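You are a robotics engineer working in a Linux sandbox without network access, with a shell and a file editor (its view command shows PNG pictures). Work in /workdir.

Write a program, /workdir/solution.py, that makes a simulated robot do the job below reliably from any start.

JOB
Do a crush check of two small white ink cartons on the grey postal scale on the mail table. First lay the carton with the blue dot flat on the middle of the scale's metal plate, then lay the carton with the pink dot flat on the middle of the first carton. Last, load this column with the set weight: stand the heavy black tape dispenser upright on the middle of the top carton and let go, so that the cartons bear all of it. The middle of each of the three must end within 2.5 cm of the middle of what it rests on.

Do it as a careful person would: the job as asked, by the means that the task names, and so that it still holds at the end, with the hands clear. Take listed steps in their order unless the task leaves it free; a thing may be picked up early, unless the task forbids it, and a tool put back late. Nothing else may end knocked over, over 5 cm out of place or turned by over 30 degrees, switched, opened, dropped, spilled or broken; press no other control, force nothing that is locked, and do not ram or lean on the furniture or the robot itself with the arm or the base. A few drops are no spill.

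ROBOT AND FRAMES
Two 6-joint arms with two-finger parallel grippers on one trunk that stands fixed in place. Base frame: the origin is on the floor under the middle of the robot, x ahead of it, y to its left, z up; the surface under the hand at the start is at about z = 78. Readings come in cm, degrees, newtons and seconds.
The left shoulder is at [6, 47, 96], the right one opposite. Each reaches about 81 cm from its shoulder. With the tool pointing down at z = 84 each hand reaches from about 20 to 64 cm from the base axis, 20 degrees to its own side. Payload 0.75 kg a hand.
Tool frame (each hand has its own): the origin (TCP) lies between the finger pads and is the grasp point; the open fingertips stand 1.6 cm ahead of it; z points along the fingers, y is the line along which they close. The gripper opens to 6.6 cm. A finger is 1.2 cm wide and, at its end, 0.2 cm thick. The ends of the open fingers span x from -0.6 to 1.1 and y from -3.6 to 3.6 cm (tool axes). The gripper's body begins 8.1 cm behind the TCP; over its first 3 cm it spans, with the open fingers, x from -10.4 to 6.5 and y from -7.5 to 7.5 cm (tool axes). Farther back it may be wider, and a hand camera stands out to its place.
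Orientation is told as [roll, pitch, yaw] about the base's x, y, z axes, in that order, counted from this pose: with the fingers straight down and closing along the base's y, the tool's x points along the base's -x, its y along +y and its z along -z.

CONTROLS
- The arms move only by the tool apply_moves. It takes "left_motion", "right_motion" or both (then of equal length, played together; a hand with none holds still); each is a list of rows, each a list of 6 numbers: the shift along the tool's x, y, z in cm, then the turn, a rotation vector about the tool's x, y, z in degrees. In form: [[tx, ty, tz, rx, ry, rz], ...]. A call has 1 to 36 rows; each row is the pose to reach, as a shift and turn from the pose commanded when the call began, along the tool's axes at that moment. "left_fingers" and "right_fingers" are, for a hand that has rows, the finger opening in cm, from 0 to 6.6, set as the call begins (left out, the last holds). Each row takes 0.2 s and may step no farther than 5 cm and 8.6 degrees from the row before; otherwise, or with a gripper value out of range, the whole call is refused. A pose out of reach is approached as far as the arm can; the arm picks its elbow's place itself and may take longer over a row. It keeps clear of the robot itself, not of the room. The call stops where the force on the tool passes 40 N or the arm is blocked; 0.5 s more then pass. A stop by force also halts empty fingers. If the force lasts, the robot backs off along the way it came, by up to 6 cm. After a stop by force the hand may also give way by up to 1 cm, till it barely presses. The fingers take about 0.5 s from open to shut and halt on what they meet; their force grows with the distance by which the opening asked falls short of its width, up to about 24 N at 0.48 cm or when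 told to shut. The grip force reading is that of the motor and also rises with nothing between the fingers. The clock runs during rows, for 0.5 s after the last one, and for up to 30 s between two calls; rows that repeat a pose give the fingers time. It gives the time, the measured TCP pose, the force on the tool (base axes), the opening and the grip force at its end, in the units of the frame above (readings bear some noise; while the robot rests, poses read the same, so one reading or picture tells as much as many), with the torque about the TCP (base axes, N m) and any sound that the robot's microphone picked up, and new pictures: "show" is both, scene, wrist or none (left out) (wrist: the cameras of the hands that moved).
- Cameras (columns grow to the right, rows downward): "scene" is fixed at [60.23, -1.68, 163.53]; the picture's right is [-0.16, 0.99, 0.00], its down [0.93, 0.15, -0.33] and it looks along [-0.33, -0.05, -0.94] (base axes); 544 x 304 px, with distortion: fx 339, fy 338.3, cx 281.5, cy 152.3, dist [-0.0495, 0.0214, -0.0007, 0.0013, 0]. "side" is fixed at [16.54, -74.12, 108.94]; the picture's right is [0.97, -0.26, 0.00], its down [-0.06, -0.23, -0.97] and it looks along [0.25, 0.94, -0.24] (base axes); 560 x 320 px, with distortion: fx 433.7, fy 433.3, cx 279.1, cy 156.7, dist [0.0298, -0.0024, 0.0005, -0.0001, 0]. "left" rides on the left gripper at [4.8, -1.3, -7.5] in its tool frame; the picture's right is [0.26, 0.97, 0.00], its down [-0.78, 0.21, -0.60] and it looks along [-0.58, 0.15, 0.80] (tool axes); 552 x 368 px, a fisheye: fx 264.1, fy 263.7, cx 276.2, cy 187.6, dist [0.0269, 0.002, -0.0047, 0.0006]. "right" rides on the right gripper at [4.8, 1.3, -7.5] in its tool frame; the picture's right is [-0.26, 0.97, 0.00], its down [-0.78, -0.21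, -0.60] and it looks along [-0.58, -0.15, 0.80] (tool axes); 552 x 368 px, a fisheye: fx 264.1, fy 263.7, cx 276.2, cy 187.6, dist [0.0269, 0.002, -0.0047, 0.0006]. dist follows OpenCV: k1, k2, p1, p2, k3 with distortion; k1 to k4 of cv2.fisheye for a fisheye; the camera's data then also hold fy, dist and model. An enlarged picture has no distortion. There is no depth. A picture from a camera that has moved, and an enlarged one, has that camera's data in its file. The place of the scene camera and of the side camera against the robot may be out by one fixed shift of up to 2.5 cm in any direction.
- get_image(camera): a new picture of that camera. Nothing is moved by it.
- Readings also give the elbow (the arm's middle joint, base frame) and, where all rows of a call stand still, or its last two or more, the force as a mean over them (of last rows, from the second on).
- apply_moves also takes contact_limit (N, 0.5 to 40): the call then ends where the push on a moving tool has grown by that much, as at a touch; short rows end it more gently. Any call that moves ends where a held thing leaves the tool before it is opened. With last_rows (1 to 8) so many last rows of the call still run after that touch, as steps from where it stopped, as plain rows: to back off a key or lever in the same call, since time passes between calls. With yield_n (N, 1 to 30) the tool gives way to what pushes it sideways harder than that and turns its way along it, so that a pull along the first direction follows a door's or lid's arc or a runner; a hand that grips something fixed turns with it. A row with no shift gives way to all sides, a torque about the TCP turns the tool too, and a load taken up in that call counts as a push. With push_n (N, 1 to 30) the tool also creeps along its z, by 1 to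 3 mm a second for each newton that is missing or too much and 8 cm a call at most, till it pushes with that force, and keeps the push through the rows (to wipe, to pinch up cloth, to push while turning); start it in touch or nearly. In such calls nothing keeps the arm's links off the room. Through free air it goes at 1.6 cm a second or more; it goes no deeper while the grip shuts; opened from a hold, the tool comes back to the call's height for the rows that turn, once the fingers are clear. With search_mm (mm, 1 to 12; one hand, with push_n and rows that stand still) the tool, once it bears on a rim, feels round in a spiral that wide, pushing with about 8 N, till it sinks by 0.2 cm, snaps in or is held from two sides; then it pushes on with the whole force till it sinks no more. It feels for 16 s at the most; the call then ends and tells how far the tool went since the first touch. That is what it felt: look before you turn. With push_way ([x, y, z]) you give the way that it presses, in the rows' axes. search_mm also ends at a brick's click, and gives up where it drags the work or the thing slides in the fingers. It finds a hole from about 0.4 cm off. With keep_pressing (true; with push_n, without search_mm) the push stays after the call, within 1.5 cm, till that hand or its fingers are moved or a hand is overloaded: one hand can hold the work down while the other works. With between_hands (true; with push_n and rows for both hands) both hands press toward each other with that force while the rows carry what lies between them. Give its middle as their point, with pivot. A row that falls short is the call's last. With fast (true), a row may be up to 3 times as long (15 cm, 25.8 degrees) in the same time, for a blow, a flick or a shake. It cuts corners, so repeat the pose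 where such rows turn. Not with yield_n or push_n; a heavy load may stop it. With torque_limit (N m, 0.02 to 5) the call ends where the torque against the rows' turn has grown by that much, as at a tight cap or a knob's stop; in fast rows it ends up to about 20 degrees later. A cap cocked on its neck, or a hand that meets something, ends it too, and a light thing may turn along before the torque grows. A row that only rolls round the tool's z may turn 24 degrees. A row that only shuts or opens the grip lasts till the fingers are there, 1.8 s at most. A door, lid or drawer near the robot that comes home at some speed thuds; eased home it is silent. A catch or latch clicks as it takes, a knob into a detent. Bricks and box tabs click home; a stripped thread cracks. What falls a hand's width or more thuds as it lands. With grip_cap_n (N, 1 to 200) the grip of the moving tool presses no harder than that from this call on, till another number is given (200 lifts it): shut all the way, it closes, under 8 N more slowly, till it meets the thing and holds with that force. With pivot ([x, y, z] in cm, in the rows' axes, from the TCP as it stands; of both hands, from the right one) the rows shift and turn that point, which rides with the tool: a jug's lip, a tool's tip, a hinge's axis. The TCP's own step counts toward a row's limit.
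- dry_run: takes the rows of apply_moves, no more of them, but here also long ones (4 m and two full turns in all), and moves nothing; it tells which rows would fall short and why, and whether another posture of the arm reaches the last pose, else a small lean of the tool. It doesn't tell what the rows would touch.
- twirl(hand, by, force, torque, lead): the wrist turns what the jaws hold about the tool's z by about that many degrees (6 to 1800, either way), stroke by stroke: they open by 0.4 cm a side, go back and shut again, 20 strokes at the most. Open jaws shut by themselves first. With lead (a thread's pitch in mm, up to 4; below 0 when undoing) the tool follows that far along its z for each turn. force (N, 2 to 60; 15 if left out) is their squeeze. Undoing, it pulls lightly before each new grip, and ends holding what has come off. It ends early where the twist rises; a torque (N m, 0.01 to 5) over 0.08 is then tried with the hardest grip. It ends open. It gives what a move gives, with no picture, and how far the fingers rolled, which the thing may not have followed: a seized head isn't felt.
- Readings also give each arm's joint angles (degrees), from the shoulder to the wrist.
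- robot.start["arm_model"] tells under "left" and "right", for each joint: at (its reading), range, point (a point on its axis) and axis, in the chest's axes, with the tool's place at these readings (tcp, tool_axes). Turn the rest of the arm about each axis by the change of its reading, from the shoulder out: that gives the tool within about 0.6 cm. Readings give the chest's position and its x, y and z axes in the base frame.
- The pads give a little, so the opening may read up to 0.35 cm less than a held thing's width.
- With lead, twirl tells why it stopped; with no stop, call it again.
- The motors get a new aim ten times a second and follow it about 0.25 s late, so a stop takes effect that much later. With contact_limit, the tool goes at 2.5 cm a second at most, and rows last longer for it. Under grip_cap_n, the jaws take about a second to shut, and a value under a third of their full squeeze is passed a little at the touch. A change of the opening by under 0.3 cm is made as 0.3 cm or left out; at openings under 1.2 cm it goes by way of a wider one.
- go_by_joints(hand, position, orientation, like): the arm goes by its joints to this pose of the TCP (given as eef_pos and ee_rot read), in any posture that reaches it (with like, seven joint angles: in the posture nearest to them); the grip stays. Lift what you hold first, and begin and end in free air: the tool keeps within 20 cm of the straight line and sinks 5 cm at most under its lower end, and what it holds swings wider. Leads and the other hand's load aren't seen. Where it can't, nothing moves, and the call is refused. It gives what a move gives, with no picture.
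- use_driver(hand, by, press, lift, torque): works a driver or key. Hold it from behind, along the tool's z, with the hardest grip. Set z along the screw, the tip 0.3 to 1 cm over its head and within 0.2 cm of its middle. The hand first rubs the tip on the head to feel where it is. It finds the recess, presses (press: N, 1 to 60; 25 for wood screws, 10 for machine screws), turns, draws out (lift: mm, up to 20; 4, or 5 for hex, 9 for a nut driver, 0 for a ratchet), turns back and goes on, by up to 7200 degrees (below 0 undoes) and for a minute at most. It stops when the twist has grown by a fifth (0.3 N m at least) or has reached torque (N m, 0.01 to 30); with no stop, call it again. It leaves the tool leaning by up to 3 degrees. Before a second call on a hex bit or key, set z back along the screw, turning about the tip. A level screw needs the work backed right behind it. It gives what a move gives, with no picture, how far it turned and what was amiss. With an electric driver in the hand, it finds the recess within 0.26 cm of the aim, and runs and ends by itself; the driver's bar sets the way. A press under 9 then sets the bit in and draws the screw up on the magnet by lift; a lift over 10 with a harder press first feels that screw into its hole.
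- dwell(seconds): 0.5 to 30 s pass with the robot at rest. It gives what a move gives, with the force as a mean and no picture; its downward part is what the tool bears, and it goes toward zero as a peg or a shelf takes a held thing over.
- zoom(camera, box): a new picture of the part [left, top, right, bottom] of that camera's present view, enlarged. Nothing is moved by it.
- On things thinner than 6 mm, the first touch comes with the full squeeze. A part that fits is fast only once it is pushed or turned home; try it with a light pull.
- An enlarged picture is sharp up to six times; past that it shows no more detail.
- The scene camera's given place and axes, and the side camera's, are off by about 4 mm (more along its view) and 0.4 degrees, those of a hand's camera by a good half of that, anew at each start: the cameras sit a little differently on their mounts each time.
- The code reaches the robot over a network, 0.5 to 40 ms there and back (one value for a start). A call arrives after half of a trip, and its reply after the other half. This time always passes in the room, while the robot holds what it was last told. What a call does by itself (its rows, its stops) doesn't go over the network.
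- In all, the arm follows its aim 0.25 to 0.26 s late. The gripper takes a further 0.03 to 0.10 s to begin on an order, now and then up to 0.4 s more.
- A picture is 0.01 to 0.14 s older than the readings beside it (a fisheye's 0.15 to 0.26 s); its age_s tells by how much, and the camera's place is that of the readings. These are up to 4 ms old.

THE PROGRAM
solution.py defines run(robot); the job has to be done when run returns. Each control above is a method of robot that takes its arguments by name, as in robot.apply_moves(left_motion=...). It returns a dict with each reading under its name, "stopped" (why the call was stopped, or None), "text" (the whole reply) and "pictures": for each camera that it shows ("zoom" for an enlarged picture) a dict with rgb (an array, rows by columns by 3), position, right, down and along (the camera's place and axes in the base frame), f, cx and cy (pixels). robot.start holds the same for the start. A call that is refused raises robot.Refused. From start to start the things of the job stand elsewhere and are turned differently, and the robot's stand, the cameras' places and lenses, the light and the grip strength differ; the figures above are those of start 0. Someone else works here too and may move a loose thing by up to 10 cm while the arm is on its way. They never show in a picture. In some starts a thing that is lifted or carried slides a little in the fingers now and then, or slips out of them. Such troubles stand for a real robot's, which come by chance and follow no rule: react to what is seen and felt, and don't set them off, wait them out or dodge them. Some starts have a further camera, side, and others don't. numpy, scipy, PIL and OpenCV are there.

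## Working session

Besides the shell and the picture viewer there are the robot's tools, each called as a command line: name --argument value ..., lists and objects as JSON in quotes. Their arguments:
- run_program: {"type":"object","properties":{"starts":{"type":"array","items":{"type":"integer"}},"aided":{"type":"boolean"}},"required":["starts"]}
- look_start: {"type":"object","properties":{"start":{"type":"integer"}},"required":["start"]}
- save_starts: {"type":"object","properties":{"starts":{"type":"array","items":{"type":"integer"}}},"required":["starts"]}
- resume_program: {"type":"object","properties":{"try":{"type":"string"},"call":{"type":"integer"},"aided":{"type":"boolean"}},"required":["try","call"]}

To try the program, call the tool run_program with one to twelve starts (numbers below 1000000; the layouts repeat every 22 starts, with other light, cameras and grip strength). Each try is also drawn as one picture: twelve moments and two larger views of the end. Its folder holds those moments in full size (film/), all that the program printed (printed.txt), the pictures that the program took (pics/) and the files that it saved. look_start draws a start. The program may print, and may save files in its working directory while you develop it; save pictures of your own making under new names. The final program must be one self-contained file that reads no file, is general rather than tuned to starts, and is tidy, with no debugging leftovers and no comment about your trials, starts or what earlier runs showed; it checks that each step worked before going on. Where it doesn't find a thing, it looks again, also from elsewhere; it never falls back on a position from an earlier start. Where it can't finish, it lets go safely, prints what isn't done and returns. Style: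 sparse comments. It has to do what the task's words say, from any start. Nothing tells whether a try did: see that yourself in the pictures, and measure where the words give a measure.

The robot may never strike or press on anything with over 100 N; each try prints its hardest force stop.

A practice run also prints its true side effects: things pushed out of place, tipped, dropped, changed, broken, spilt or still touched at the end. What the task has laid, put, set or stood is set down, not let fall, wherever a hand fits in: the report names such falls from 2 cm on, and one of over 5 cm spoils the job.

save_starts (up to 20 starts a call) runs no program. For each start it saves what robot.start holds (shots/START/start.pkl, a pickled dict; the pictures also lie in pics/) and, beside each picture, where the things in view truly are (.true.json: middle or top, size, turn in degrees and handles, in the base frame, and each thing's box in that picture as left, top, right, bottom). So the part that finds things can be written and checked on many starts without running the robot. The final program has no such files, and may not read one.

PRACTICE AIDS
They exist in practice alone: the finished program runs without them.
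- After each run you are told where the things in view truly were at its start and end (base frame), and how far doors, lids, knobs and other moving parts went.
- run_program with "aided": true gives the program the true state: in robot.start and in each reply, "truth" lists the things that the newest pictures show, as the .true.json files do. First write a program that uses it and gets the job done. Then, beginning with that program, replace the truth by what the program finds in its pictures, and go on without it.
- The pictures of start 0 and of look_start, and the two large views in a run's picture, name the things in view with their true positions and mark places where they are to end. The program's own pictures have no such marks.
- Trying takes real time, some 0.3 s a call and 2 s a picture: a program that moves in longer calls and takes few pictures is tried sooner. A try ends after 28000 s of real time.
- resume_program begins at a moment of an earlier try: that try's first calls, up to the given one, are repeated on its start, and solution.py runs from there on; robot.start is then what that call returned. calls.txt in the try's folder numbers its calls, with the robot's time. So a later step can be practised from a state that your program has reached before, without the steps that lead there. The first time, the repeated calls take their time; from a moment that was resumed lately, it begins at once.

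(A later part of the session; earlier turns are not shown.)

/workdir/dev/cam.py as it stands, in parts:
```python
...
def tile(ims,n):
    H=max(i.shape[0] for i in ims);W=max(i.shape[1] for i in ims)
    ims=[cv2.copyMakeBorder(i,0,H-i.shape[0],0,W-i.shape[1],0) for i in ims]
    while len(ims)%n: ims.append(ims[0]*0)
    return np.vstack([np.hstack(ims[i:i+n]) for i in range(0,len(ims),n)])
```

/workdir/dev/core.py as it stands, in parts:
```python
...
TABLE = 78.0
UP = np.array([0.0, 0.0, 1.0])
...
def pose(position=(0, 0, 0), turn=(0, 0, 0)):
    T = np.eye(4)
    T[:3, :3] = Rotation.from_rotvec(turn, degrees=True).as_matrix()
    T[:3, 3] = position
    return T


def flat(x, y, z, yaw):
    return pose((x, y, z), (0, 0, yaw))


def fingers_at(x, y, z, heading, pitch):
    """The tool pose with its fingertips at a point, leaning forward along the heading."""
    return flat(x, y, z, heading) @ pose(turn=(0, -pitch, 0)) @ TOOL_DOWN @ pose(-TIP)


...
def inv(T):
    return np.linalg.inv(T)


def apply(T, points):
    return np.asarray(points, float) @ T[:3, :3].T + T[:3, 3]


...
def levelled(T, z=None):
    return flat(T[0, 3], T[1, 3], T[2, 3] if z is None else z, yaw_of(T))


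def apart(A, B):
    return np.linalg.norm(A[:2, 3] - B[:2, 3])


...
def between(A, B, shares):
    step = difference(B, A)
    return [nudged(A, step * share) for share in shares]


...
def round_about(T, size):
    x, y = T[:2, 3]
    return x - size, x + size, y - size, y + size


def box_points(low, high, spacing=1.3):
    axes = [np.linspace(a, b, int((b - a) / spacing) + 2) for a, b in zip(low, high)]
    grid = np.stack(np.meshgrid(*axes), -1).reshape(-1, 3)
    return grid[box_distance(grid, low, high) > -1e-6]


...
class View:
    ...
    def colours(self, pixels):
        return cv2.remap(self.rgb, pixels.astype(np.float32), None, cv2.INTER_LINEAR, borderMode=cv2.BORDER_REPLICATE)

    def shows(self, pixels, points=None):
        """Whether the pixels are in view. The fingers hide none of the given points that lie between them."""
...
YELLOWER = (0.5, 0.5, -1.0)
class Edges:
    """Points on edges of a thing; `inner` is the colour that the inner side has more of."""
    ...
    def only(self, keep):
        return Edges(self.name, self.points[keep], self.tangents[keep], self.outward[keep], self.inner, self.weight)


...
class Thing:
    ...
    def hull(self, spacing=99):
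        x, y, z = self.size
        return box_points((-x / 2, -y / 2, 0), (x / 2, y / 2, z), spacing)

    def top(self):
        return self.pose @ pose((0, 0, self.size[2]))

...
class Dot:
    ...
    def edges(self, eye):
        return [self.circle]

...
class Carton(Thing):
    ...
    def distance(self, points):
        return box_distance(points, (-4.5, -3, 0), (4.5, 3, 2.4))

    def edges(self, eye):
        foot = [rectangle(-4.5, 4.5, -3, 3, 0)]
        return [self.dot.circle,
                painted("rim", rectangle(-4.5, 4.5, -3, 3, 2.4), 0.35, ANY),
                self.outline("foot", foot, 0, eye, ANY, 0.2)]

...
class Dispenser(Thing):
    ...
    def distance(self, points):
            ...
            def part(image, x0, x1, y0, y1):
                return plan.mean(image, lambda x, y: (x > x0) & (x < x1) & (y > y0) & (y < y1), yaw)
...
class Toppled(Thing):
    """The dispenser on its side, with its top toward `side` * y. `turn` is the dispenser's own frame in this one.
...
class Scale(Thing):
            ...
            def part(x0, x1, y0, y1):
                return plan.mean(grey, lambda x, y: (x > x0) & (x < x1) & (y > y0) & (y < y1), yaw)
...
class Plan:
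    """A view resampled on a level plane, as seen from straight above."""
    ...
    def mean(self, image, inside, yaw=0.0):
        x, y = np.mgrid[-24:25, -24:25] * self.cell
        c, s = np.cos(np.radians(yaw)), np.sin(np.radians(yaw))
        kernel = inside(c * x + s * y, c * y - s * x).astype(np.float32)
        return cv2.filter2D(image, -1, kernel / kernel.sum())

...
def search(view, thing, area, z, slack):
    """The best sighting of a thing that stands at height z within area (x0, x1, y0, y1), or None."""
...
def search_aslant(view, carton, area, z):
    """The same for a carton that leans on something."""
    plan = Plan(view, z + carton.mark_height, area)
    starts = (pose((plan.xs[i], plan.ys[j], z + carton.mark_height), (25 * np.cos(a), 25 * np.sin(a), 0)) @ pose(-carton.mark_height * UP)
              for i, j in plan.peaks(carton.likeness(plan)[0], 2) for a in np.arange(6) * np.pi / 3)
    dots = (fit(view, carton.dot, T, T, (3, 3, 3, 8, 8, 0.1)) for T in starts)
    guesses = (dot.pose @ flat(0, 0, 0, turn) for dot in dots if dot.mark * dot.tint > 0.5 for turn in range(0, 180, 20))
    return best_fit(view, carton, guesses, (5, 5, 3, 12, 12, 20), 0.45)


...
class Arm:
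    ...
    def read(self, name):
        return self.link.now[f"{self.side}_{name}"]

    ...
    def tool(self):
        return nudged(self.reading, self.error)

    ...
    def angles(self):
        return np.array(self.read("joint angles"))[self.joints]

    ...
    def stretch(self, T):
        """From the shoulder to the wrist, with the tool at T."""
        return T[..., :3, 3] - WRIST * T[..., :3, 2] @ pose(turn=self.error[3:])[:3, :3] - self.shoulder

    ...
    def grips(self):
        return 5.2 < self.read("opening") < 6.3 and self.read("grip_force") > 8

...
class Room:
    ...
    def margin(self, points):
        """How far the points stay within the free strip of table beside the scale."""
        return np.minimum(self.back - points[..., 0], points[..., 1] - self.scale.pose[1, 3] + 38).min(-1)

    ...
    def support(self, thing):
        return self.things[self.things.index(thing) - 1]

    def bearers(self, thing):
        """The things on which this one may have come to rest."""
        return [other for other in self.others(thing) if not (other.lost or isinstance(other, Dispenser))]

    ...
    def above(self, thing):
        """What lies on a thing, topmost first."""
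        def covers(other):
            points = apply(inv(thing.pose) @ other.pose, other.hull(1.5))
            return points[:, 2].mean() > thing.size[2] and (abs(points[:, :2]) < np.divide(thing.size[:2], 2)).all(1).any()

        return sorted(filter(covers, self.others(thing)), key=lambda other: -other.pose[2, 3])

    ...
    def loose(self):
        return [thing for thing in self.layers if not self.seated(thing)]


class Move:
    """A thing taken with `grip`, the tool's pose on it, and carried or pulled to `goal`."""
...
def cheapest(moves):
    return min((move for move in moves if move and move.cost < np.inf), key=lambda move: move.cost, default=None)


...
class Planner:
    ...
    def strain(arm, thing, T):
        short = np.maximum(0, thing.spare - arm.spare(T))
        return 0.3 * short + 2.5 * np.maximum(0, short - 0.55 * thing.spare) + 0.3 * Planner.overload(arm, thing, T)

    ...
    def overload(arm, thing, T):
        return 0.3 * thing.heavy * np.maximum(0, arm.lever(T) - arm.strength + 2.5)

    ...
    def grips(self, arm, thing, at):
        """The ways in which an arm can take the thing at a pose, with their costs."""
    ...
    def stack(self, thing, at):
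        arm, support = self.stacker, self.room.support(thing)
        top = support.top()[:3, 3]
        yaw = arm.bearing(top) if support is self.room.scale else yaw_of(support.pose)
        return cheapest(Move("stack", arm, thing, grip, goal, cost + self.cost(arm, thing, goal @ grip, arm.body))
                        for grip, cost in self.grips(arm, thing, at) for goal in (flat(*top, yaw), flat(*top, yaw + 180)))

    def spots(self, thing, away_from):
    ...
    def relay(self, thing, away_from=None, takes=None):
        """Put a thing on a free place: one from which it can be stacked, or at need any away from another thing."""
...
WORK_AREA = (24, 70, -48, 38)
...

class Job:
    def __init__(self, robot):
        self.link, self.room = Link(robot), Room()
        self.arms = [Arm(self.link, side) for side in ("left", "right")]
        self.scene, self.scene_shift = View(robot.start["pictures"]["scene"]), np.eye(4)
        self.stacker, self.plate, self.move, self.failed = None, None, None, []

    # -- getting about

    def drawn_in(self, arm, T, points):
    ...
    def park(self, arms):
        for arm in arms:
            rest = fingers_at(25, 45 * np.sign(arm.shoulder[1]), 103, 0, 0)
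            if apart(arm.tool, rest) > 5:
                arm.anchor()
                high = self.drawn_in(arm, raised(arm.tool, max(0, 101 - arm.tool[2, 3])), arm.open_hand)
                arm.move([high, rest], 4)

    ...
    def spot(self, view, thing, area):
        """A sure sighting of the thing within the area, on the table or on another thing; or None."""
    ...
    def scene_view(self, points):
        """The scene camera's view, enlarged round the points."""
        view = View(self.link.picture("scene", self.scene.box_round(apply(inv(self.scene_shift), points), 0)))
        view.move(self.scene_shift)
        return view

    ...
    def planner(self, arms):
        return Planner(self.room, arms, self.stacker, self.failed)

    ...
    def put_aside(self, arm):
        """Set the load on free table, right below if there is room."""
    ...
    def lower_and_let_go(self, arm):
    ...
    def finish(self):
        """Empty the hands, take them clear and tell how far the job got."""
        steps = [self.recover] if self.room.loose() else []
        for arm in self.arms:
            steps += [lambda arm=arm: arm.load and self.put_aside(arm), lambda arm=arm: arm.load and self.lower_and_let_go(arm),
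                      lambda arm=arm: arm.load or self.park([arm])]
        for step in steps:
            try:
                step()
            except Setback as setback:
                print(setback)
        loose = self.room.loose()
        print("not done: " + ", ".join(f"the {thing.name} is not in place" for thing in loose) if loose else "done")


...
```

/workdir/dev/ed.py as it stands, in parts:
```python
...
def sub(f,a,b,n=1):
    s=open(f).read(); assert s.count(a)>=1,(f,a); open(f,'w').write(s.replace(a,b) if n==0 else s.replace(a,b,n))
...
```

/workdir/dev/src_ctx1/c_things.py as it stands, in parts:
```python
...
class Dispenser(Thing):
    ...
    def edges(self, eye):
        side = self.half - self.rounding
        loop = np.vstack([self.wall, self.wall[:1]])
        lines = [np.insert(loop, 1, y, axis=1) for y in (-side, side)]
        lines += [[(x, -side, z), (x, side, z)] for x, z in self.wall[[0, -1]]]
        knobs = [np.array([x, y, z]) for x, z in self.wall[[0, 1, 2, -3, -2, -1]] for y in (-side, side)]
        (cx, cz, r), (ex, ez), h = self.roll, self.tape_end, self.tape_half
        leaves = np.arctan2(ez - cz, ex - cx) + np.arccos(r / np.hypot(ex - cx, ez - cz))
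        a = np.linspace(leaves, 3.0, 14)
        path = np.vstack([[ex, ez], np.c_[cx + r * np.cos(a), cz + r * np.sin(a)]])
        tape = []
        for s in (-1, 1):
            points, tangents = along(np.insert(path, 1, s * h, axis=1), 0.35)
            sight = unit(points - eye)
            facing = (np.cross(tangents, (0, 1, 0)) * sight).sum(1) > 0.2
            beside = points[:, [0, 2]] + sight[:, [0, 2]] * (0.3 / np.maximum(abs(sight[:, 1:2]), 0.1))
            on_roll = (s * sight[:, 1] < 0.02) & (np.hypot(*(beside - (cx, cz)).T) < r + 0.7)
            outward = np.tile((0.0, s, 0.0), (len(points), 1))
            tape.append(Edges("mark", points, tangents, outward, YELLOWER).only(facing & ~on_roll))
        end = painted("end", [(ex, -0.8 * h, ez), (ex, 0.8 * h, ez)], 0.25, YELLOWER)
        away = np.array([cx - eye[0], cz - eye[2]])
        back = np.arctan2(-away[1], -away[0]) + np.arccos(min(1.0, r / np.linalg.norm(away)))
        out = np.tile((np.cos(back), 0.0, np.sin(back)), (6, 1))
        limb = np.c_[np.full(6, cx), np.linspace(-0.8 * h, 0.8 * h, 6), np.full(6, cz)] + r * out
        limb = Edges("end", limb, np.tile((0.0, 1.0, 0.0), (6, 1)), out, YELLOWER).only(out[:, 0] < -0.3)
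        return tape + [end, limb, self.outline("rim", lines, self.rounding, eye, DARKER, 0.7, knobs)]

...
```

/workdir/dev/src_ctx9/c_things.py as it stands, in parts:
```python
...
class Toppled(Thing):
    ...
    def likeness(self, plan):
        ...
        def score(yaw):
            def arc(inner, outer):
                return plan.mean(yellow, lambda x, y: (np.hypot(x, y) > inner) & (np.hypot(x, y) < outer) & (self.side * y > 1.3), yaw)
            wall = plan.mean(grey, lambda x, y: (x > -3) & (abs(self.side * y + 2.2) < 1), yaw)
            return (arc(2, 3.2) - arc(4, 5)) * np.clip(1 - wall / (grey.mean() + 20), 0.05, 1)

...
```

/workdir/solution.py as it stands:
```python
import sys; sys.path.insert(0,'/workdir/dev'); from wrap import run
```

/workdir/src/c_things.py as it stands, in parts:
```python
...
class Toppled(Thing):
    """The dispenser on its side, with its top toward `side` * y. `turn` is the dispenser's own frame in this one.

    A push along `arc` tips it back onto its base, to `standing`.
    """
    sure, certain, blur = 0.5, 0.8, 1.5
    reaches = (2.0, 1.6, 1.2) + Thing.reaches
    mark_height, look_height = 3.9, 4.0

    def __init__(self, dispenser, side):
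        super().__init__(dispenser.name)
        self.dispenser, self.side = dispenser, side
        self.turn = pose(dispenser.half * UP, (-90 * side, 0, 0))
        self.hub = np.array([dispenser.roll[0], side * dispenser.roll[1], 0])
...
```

View /tmp/m.png

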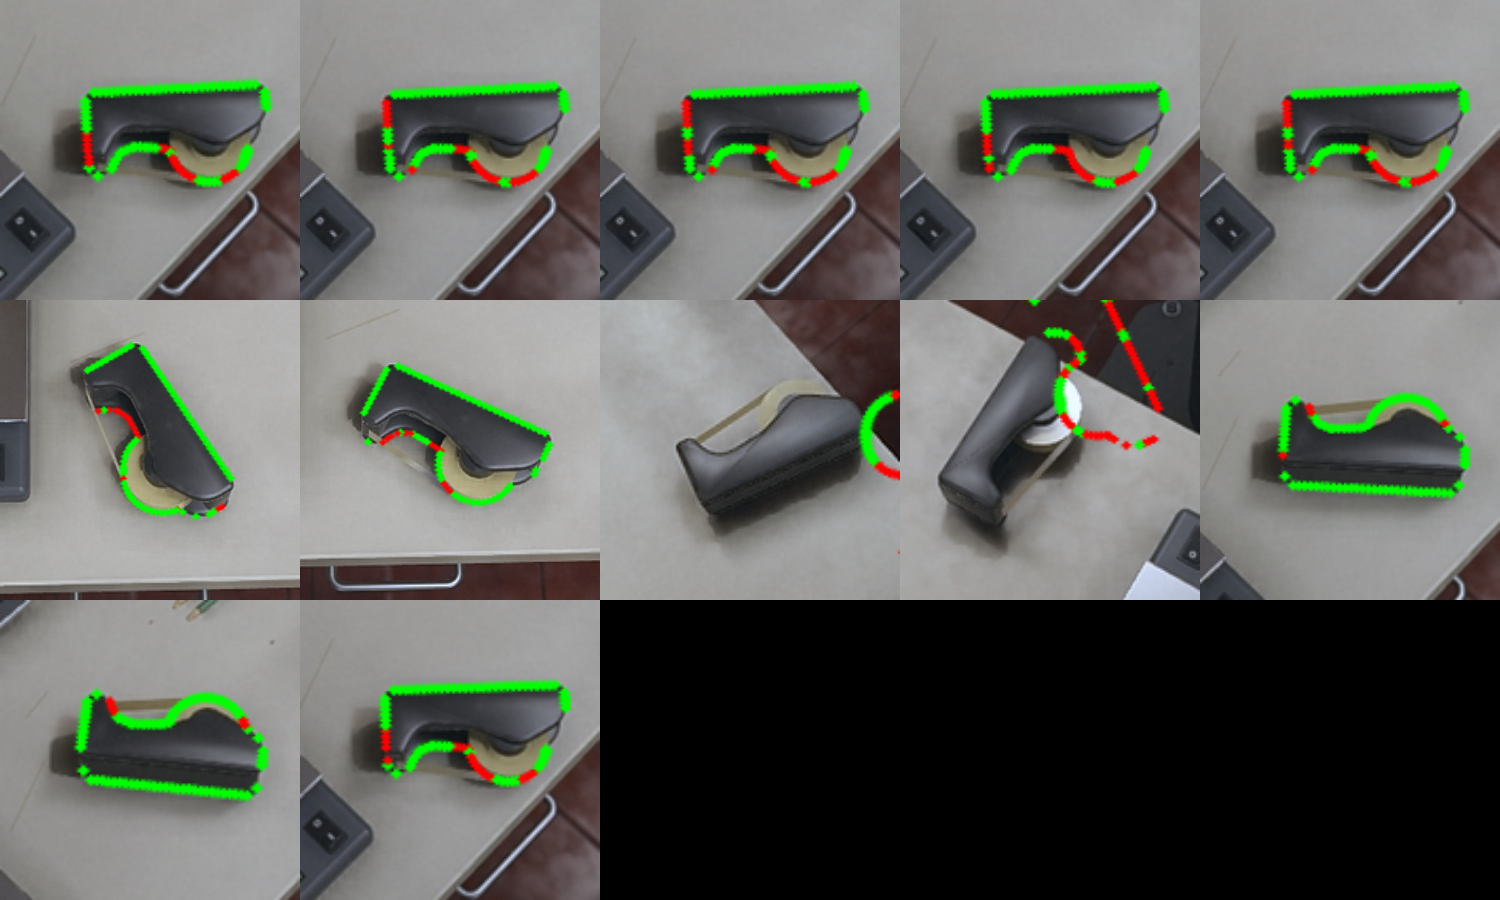

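```bash
cd /workdir/dev; cp src_ctx9/c_things.py ../src/c_things.py; python3 - <<'EOF'
from ed import *
sub(C,'sure, certain, blur = 0.5, 0.8, 1.5','sure, certain, blur = 0.35, 0.8, 1.5')
EOF
sh build.sh; cat build.sh; awk 'length>128 {print FILENAME": "FNR": "length}' ../src/*.py; python3 -m pyflakes core.py 2>&1 | head; python3 -m pycodestyle --max-line-length=132 core.py 2>&1 | head -20; tail -c 200 ../src/f_plan.py | cat -A | tail -4; head -4 ../src/g_job.py
```

```text
cd /workdir/src; cat [a-z]_*.py > ../dev/core.py
../src/c_things.py: 156: 136
../src/c_things.py: 291: 135
../src/c_things.py: 334: 133
../src/d_find.py: 68: 133
../src/d_find.py: 152: 138
../src/g_job.py: 37: 129
../src/g_job.py: 81: 129
../src/g_job.py: 228: 132
../src/g_job.py: 405: 130
../src/g_job.py: 435: 136
python3.13: No module named pyflakes
python3.13: No module named pycodestyle
                    move.cost += tip.cost + 0.1 * length$
                    moves.append(move)$
        return cheapest(moves)$
$
# ---------------------------------------------------------------- the job

WORK_AREA = (24, 70, -48, 38)
FROM_SCENE = (5, 5, 0.7, 0.7, 0.7, 20)
```

```bash
cd /workdir/dev; awk 'length>120 {print FILENAME": "FNR": "length": "$0}' ../src/*.py | cut -c8-; cat > /tmp/unused.py <<'EOF'
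import ast,re,collections
src=open('/workdir/dev/core.py').read(); t=ast.parse(src)
names=collections.Counter(re.findall(r'[A-Za-z_]\w*',src))
for n in ast.walk(t):
    if isinstance(n,(ast.FunctionDef,ast.ClassDef)) and names[n.name]<2: print('unused def',n.name)
    if isinstance(n,ast.FunctionDef):
        st={x.id for x in ast.walk(n) if isinstance(x,ast.Name) and isinstance(x.ctx,ast.Store)}|{a.arg for a in n.args.args}
        ld={x.id for x in ast.walk(n) if isinstance(x,ast.Name) and isinstance(x.ctx,ast.Load)}
        u=st-ld-{'self','_'}
        if u: print(n.name,'unused',u)
for k,v in names.items():
    if v==1 and (k.isupper() or re.search(r'self\.'+k+r'\b[^(]*= ',src)): print('once',k)
EOF
python3 /tmp/unused.py
```

```text
c_things.py: 106: 128:     holds = [(flat(0, 0, 0, heading) @ fingers_at(x, 0, z, 0, pitch), 0.9 * abs(x - 0.3) + (z - 0.6) + ((pitch - 18) / 20) ** 2)
c_things.py: 156: 136:     holds = [(fingers_at(x, 0, z, heading, pitch), 1.2 * abs(x - 0.4) + 0.8 * (z - 0.7) + (0.15 if heading else 0.02) * abs(pitch - 12))
c_things.py: 205: 124:             edges.append(Edges("mark", points, tangents, np.tile((0.0, s, 0.0), (len(points), 1)), YELLOWER).only(~on_roll))
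c_things.py: 207: 122:         toward, spread = np.arctan2(eye[2] - cz, eye[0] - cx), np.arccos(min(1.0, r / np.hypot(eye[0] - cx, eye[2] - cz)))
c_things.py: 211: 122:         return edges + [Edges("end", point + across, np.tile((0.0, 1.0, 0.0), (6, 1)), np.tile(outward, (6, 1)), YELLOWER)
c_things.py: 263: 125:         self.holds = [(fingers_at(1.5, 1.7 * side, 4.3, heading, pitch), 0) for heading, pitch in product((0, 180), (5, 25))]
c_things.py: 291: 135:                 return plan.mean(yellow, lambda x, y: (np.hypot(x, y) > inner) & (np.hypot(x, y) < outer) & (self.side * y > 1.3), yaw)
c_things.py: 334: 133:         return [mark @ flat(0, 0, 0, half + turn) @ pose((-self.mark_at, 0, 0)) for turn in (0, -6, 6, -12, 12) for half in (0, 180)]
d_find.py: 56: 121:         self.names, self.points, self.pixels, self.normals = (a[keep] for a in (self.all_names, points, pixels, normals))
d_find.py: 68: 133:         self.contrast = contrast / (colours.mean((1, 2))[:, None] + 60) * view.shows(across[:, 2:-2], apply(T, self.points)[:, None])
d_find.py: 93: 121:         self.mark, self.rim = (good[trace.names == n].sum() / max(12, (trace.names == n).sum()) for n in ("mark", "rim"))
d_find.py: 152: 138:     starts = (pose((plan.xs[i], plan.ys[j], z + carton.mark_height), (25 * np.cos(a), 25 * np.sin(a), 0)) @ pose(-carton.mark_height * UP)
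d_find.py: 155: 121:     guesses = (dot.pose @ flat(0, 0, 0, turn) for dot in dots if dot.mark * dot.tint > 0.5 for turn in range(0, 180, 20))
e_arm.py: 126: 121:         return sum(np.linalg.norm(way[..., :2], axis=-1) for way in (self.stretch(T), T[..., :3, 3] - self.shoulder)) / 2
f_plan.py: 50: 123:             return points[:, 2].mean() > thing.size[2] and (abs(points[:, :2]) < np.divide(thing.size[:2], 2)).all(1).any()
f_plan.py: 110: 121:             if other in room.above(thing) or other.distance(apply(inv(other.pose), [middle]))[0] < thing.size[0] / 2 + 3:
f_plan.py: 174: 122:                         for grip, cost in self.grips(arm, thing, at) for goal in (flat(*top, yaw), flat(*top, yaw + 180)))
f_plan.py: 195: 128:         later = np.min([cost + self.strain(self.stacker, thing, spots @ grip) + self.overload(self.stacker, thing, spots @ grip)
f_plan.py: 247: 123:                         moves.append(Move("pull", arm, thing, inv(start) @ T, goal, 1.2 + cost + later + 0.01 * abs(turn)))
f_plan.py: 258: 125:                 yield Move(kind, arm, thing, grip, goal, cost + max(self.cost(arm, thing, T @ grip, hand, 0.2) for T in way))
f_plan.py: 262: 128:             return min(room.distance(points, thing).min(), room.margin(points)) > least and points[:, 0].mean() > room.front + 3
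g_job.py: 37: 129:             swept = np.vstack([apply(T, points) for T in between(start, end, np.linspace(0, 1, 3 + int(apart(start, end) / 2)))])
g_job.py: 81: 129:             places += [(round_about(other.pose, other.size[0] / 2 + 3), other.top()[2, 3]) for other in self.room.bearers(thing)]
g_job.py: 101: 127:         views = [self.scene_view(box_points((x0, y, TABLE), (x1, y + 42, TABLE + 6), 99)) for y in np.linspace(y0, y1 - 42, 3)]
g_job.py: 125: 122:                 sightings = [(seen, view) for view in views if thing.lost and (seen := self.spot(view, thing, WORK_AREA))]
g_job.py: 228: 132:         view = self.scene_view(np.vstack([box_points((x0, y0, z), (x1, y1, z + 3), 99), apply(support.pose, 1.6 * support.hull())]))
g_job.py: 312: 121:         """Raise the load a little. It is first slid clear of the machines and, if heavy, near enough to the shoulder."""
g_job.py: 405: 130:         sightings = [(seen, lying) for lying in (Toppled(thing, 1), Toppled(thing, -1)) if (seen := self.spot(view, lying, area))]
g_job.py: 435: 136:         free = room.distance(apply(levelled(thing.pose, TABLE), thing.hull(1.5)), thing).min() > 1 and thing.pose[0, 3] > room.front + 3
g_job.py: 436: 128:         move = None if free or tries > 5 else self.planner([arm]).relay(thing, room.support(thing), {arm: [(inv(arm.held), 0)]})
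g_job.py: 458: 121:         angles = np.linspace(np.arcsin(min(0.97, (arm.tool[2, 3] - down[2, 3] + z) / radius)), np.arcsin(z / radius), 10)
g_job.py: 459: 125:         arc = [pose(radius * (np.cos(a) - np.cos(angles[-1])) * away + (radius * np.sin(a) - z) * UP) @ down for a in angles]
g_job.py: 531: 128:             steps += [lambda arm=arm: arm.load and self.put_aside(arm), lambda arm=arm: arm.load and self.lower_and_let_go(arm),
tint unused {'T', 'view'}
edges unused {'eye'}
guesses unused {'slack'}
guesses unused {'slack', 'view'}
guesses unused {'slack', 'view'}
edges unused {'eye'}
once INTER_LINEAR
once BORDER_REPLICATE
```

```bash
cd /workdir/dev; cat ed.py; cp core.py /tmp/core_before.py; python3 - <<'EOF'
from ed import *
sub(C,'''    holds = [(flat(0, 0, 0, heading) @ fingers_at(x, 0, z, 0, pitch), 0.9 * abs(x - 0.3) + (z - 0.6) + ((pitch - 18) / 20) ** 2)
''','''    holds = [(flat(0, 0, 0, heading) @ fingers_at(x, 0, z, 0, pitch),
              0.9 * abs(x - 0.3) + (z - 0.6) + ((pitch - 18) / 20) ** 2)
''')
sub(C,'''    holds = [(fingers_at(x, 0, z, heading, pitch), 1.2 * abs(x - 0.4) + 0.8 * (z - 0.7) + (0.15 if heading else 0.02) * abs(pitch - 12))
''','''    holds = [(fingers_at(x, 0, z, heading, pitch),
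              1.2 * abs(x - 0.4) + 0.8 * (z - 0.7) + (0.15 if heading else 0.02) * abs(pitch - 12))
''')
sub(C,'''            edges.append(Edges("mark", points, tangents, np.tile((0.0, s, 0.0), (len(points), 1)), YELLOWER).only(~on_roll))
''','''            outward = np.tile((0.0, s, 0.0), (len(points), 1))
            edges.append(Edges("mark", points, tangents, outward, YELLOWER).only(~on_roll))
''')
sub(C,'''        toward, spread = np.arctan2(eye[2] - cz, eye[0] - cx), np.arccos(min(1.0, r / np.hypot(eye[0] - cx, eye[2] - cz)))
''','''        toward = np.arctan2(eye[2] - cz, eye[0] - cx)
        spread = np.arccos(min(1.0, r / np.hypot(eye[0] - cx, eye[2] - cz)))
''')
sub(C,'''        return edges + [Edges("end", point + across, np.tile((0.0, 1.0, 0.0), (6, 1)), np.tile(outward, (6, 1)), YELLOWER)
''','''        tangents = np.tile((0.0, 1.0, 0.0), (6, 1))
        return edges + [Edges("end", point + across, tangents, np.tile(outward, (6, 1)), YELLOWER)
''')
sub(C,'''        self.holds = [(fingers_at(1.5, 1.7 * side, 4.3, heading, pitch), 0) for heading, pitch in product((0, 180), (5, 25))]
''','''        self.holds = [(fingers_at(1.5, 1.7 * side, 4.3, heading, pitch), 0)
                      for heading, pitch in product((0, 180), (5, 25))]
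''')
sub(C,'''            def arc(inner, outer):
                return plan.mean(yellow, lambda x, y: (np.hypot(x, y) > inner) & (np.hypot(x, y) < outer) & (self.side * y > 1.3), yaw)
''','''            def arc(radius, half):
                return plan.mean(yellow, lambda x, y: (abs(np.hypot(x, y) - radius) < half) & (self.side * y > 1.3), yaw)
''')
sub(C,'(arc(2, 3.2) - arc(4, 5))','(arc(2.6, 0.6) - arc(4.5, 0.5))')
sub(C,'''def arc(radius, half):
                return plan.mean(yellow, lambda x, y: (abs(np.hypot(x, y) - radius) < half) &''','''def arc(r, half):
                return plan.mean(yellow, lambda x, y: (abs(np.hypot(x, y) - r) < half) &''')
sub(C,'''        return [mark @ flat(0, 0, 0, half + turn) @ pose((-self.mark_at, 0, 0)) for turn in (0, -6, 6, -12, 12) for half in (0, 180)]
''','''        return [mark @ flat(0, 0, 0, half + turn) @ pose((-self.mark_at, 0, 0))
                for turn in (0, -6, 6, -12, 12) for half in (0, 180)]
''')
sub(D,'''        self.names, self.points, self.pixels, self.normals = (a[keep] for a in (self.all_names, points, pixels, normals))
''','''        self.names, self.points = self.all_names[keep], points[keep]
        self.pixels, self.normals = pixels[keep], normals[keep]
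''')
sub(D,'''        self.contrast = contrast / (colours.mean((1, 2))[:, None] + 60) * view.shows(across[:, 2:-2], apply(T, self.points)[:, None])
''','''        shown = view.shows(across[:, 2:-2], apply(T, self.points)[:, None])
        self.contrast = contrast / (colours.mean((1, 2))[:, None] + 60) * shown
''')
sub(D,'''        self.mark, self.rim = (good[trace.names == n].sum() / max(12, (trace.names == n).sum()) for n in ("mark", "rim"))
''','''        self.mark, self.rim = (good[of].sum() / max(12, of.sum()) for of in (trace.names == "mark", trace.names == "rim"))
'''.replace('(good[of].sum() / max(12, of.sum()) for of in (trace.names == "mark", trace.names == "rim"))','(good[part].sum() / max(12, part.sum())\n                               for part in (trace.names == "mark", trace.names == "rim"))'))
sub(D,'''    plan = Plan(view, z + carton.mark_height, area)
    starts = (pose((plan.xs[i], plan.ys[j], z + carton.mark_height), (25 * np.cos(a), 25 * np.sin(a), 0)) @ pose(-carton.mark_height * UP)
''','''    height = carton.mark_height
    plan = Plan(view, z + height, area)
    starts = (pose((plan.xs[i], plan.ys[j], z + height), (25 * np.cos(a), 25 * np.sin(a), 0)) @ pose(-height * UP)
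''')
sub(D,'''    guesses = (dot.pose @ flat(0, 0, 0, turn) for dot in dots if dot.mark * dot.tint > 0.5 for turn in range(0, 180, 20))
''','''    guesses = (dot.pose @ flat(0, 0, 0, turn)
               for dot in dots if dot.mark * dot.tint > 0.5 for turn in range(0, 180, 20))
''')
sub(A,'''        return sum(np.linalg.norm(way[..., :2], axis=-1) for way in (self.stretch(T), T[..., :3, 3] - self.shoulder)) / 2
''','''        to_wrist, to_tool = self.stretch(T), T[..., :3, 3] - self.shoulder
        return sum(np.linalg.norm(way[..., :2], axis=-1) for way in (to_wrist, to_tool)) / 2
''')
sub(P,'''            return points[:, 2].mean() > thing.size[2] and (abs(points[:, :2]) < np.divide(thing.size[:2], 2)).all(1).any()
''','''            overlaps = (abs(points[:, :2]) < np.divide(thing.size[:2], 2)).all(1).any()
            return overlaps and points[:, 2].mean() > thing.size[2]
''')
sub(P,'''            if other in room.above(thing) or other.distance(apply(inv(other.pose), [middle]))[0] < thing.size[0] / 2 + 3:
''','''            in_the_way = other.distance(apply(inv(other.pose), [middle]))[0] < thing.size[0] / 2 + 3
            if in_the_way or other in room.above(thing):
''')
sub(P,'''        return cheapest(Move("stack", arm, thing, grip, goal, cost + self.cost(arm, thing, goal @ grip, arm.body))
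                        for grip, cost in self.grips(arm, thing, at) for goal in (flat(*top, yaw), flat(*top, yaw + 180)))
''','''        goals = flat(*top, yaw), flat(*top, yaw + 180)
        return cheapest(Move("stack", arm, thing, grip, goal, cost + self.cost(arm, thing, goal @ grip, arm.body))
                        for grip, cost in self.grips(arm, thing, at) for goal in goals)
''')
sub(P,'''        later = np.min([cost + self.strain(self.stacker, thing, spots @ grip) + self.overload(self.stacker, thing, spots @ grip)
''','''        stacker = self.stacker
        later = np.min([cost + self.strain(stacker, thing, spots @ grip) + self.overload(stacker, thing, spots @ grip)
''')
sub(P,'''                        moves.append(Move("pull", arm, thing, inv(start) @ T, goal, 1.2 + cost + later + 0.01 * abs(turn)))
''','''                        total = 1.2 + cost + later + 0.01 * abs(turn)
                        moves.append(Move("pull", arm, thing, inv(start) @ T, goal, total))
''')
sub(P,'''                yield Move(kind, arm, thing, grip, goal, cost + max(self.cost(arm, thing, T @ grip, hand, 0.2) for T in way))
''','''                worst = max(self.cost(arm, thing, T @ grip, hand, 0.2) for T in way)
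                yield Move(kind, arm, thing, grip, goal, cost + worst)
''')
sub(P,'''            return min(room.distance(points, thing).min(), room.margin(points)) > least and points[:, 0].mean() > room.front + 3
''','''            gap = min(room.distance(points, thing).min(), room.margin(points))
            return gap > least and points[:, 0].mean() > room.front + 3
''')
sub(P,'''                    moves.append(move)
        return cheapest(moves)

''','''                    moves.append(move)
        return cheapest(moves)


''')
sub(J,'''            swept = np.vstack([apply(T, points) for T in between(start, end, np.linspace(0, 1, 3 + int(apart(start, end) / 2)))])
''','''            shares = np.linspace(0, 1, 3 + int(apart(start, end) / 2))
            swept = np.vstack([apply(T, points) for T in between(start, end, shares)])
''')
sub(J,'''            places += [(round_about(other.pose, other.size[0] / 2 + 3), other.top()[2, 3]) for other in self.room.bearers(thing)]
''','''            places += [(round_about(other.pose, other.size[0] / 2 + 3), other.top()[2, 3])
                       for other in self.room.bearers(thing)]
''')
sub(J,'''        views = [self.scene_view(box_points((x0, y, TABLE), (x1, y + 42, TABLE + 6), 99)) for y in np.linspace(y0, y1 - 42, 3)]
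        yield views
''','''        yield [self.scene_view(box_points((x0, y, TABLE), (x1, y + 42, TABLE + 6), 99))
               for y in np.linspace(y0, y1 - 42, 3)]
''')
sub(J,'''                sightings = [(seen, view) for view in views if thing.lost and (seen := self.spot(view, thing, WORK_AREA))]
''','''                sightings = [(seen, view) for view in views
                             if thing.lost and (seen := self.spot(view, thing, WORK_AREA))]
''')
sub(J,'''        view = self.scene_view(np.vstack([box_points((x0, y0, z), (x1, y1, z + 3), 99), apply(support.pose, 1.6 * support.hull())]))
''','''        corners = box_points((x0, y0, z), (x1, y1, z + 3), 99)
        view = self.scene_view(np.vstack([corners, apply(support.pose, 1.6 * support.hull())]))
''')
sub(J,'''"""Raise the load a little. It is first slid clear of the machines and, if heavy, near enough to the shoulder."""''','''"""Raise the load a little. It is first slid clear of the machines and, if heavy, nearer to the shoulder."""''')
sub(J,'''        sightings = [(seen, lying) for lying in (Toppled(thing, 1), Toppled(thing, -1)) if (seen := self.spot(view, lying, area))]
''','''        sightings = [(seen, lying) for lying in (Toppled(thing, 1), Toppled(thing, -1))
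                     if (seen := self.spot(view, lying, area))]
''')
sub(J,'''        free = room.distance(apply(levelled(thing.pose, TABLE), thing.hull(1.5)), thing).min() > 1 and thing.pose[0, 3] > room.front + 3
        move = None if free or tries > 5 else self.planner([arm]).relay(thing, room.support(thing), {arm: [(inv(arm.held), 0)]})
''','''        below = apply(levelled(thing.pose, TABLE), thing.hull(1.5))
        free = room.distance(below, thing).min() > 1 and thing.pose[0, 3] > room.front + 3
        takes = {arm: [(inv(arm.held), 0)]}
        move = None if free or tries > 5 else self.planner([arm]).relay(thing, room.support(thing), takes)
''')
sub(J,'''        angles = np.linspace(np.arcsin(min(0.97, (arm.tool[2, 3] - down[2, 3] + z) / radius)), np.arcsin(z / radius), 10)
        arc = [pose(radius * (np.cos(a) - np.cos(angles[-1])) * away + (radius * np.sin(a) - z) * UP) @ down for a in angles]
''','''        first, last = np.arcsin([min(0.97, (arm.tool[2, 3] - down[2, 3] + z) / radius), z / radius])
        arc = [pose(radius * (np.cos(a) - np.cos(last)) * away + (radius * np.sin(a) - z) * UP) @ down
               for a in np.linspace(first, last, 10)]
''')
sub(J,'''        steps = [self.recover] if self.room.loose() else []
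        for arm in self.arms:
            steps += [lambda arm=arm: arm.load and self.put_aside(arm), lambda arm=arm: arm.load and self.lower_and_let_go(arm),
                      lambda arm=arm: arm.load or self.park([arm])]
        for step in steps:
            try:
                step()
            except Setback as setback:
                print(setback)
''','''        if self.room.loose():
            attempt(self.recover)
        for arm in self.arms:
            for way in (self.put_aside, self.lower_and_let_go):
                if arm.load:
                    attempt(way, arm)
            if arm.load is None:
                attempt(self.park, [arm])
''')
sub(J,'''class Job:
    def __init__''','''def attempt(step, *arguments):
    try:
        step(*arguments)
    except Setback as setback:
        print(setback)


class Job:
    def __init__''')
EOF
sh build.sh; awk 'length>120 {print FILENAME": "FNR": "length": "$0}' ../src/*.py | cut -c8-; python3 -c "import core"; python3 /tmp/unused.py | head -3; PYTHONPATH=/workdir/dev:$PYTHONPATH python3 /tmp/v4.py | head -20; grep -n -B3 "^# ------" core.py | grep -c '^[0-9]*-$'
```

```text
C,B,D,A,P,J=('/workdir/src/'+n for n in('c_things.py','b_view.py','d_find.py','e_arm.py','f_plan.py','g_job.py'))
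def sub(f,a,b,n=1):
    s=open(f).read(); assert s.count(a)>=1,(f,a); open(f,'w').write(s.replace(a,b) if n==0 else s.replace(a,b,n))
def between(f,a,b,new):
    s=open(f).read(); i=s.index(a); j=s.index(b,i) if b else len(s); open(f,'w').write(s[:i]+new+s[j:])
tint unused {'T', 'view'}
edges unused {'eye'}
guesses unused {'slack'}
38 115 25 skip
40 4 159 (35.5, 1.1) 1 ([37.4, -3.4], 47, [0.87, 1.0, 0.87, 1.0])
40 4 159 (35.5, 1.1) -1 ([37.3, -3.2], -133, [0.13, 0.16, 0.82, 0.99])
40 4 166 (35.5, 1.1) 1 ([37.4, -3.4], 47, [0.93, 1.0, 0.93, 1.0])
40 4 166 (35.5, 1.1) -1 ([23.3, -0.8], 109, [0.17, 0.33, 0.52, 1.0])
40 4 177 (35.5, 1.1) 1 ([37.4, -3.4], 47, [0.9, 1.0, 0.9, 1.0])
40 4 177 (35.5, 1.1) -1 ([23.5, -0.5], 105, [0.15, 0.37, 0.4, 1.0])
40 4 188 (35.5, 1.1) 1 ([37.4, -3.4], 47, [0.85, 0.96, 0.89, 1.0])
40 4 188 (35.5, 1.1) -1 ([37.3, -3.2], -133, [0.17, 0.23, 0.83, 0.91])
40 4 199 (35.5, 1.1) 1 ([37.4, -3.5], 47, [0.9, 1.0, 0.9, 1.0])
40 4 199 (35.5, 1.1) -1 ([23.7, -0.0], 101, [0.24, 0.46, 0.51, 1.0])
40 7 102 (40.2, -3.1) 1 ([42.5, -5.9], 31, [0.77, 0.92, 0.84, 1.0])
40 7 102 (40.2, -3.1) -1 ([39.3, -8.7], -129, [0.0, 0.96, 0.26, 0.0])
40 7 187 (37.9, -6.9) 1 ([41.4, -8.4], 63, [0.71, 0.75, 0.95, 1.0])
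40 7 187 (37.9, -6.9) -1 ([20.9, 12.4], 153, [0.17, 0.43, 0.39, 1.0])
41 1 138 (36.3, -12.0) 1 ([36.7, -7.3], 144, [0.2, 0.43, 0.57, 0.81])
41 1 138 (36.3, -12.0) -1 ([35.3, -8.2], -15, [0.39, 0.87, 0.52, 0.86])
41 12 109 (37.6, -7.5) 1 ([23.5, -10.5], -106, [0.05, 0.47, 0.37, 0.29])
41 12 109 (37.6, -7.5) -1 ([23.4, -12.8], 151, [0.0, 0.62, 0.38, 0.0])
41 4 156 (41.0, -4.0) 1 ([36.8, -4.2], -139, [0.24, 0.39, 0.62, 1.0])
14
```

```bash
cd /workdir; cp solution.py dev/solution_wrapper.py; cp dev/core.py solution.py; cp -r src dev/src_final1; wc solution.py; grep -nE "open\(|pickle|truth|import " solution.py
```

```text
 1908 10826 89641 solution.py
6:import copy
7:from contextlib import suppress
8:from itertools import product
10:import cv2
11:import numpy as np
12:from scipy.spatial.transform import Rotation
```

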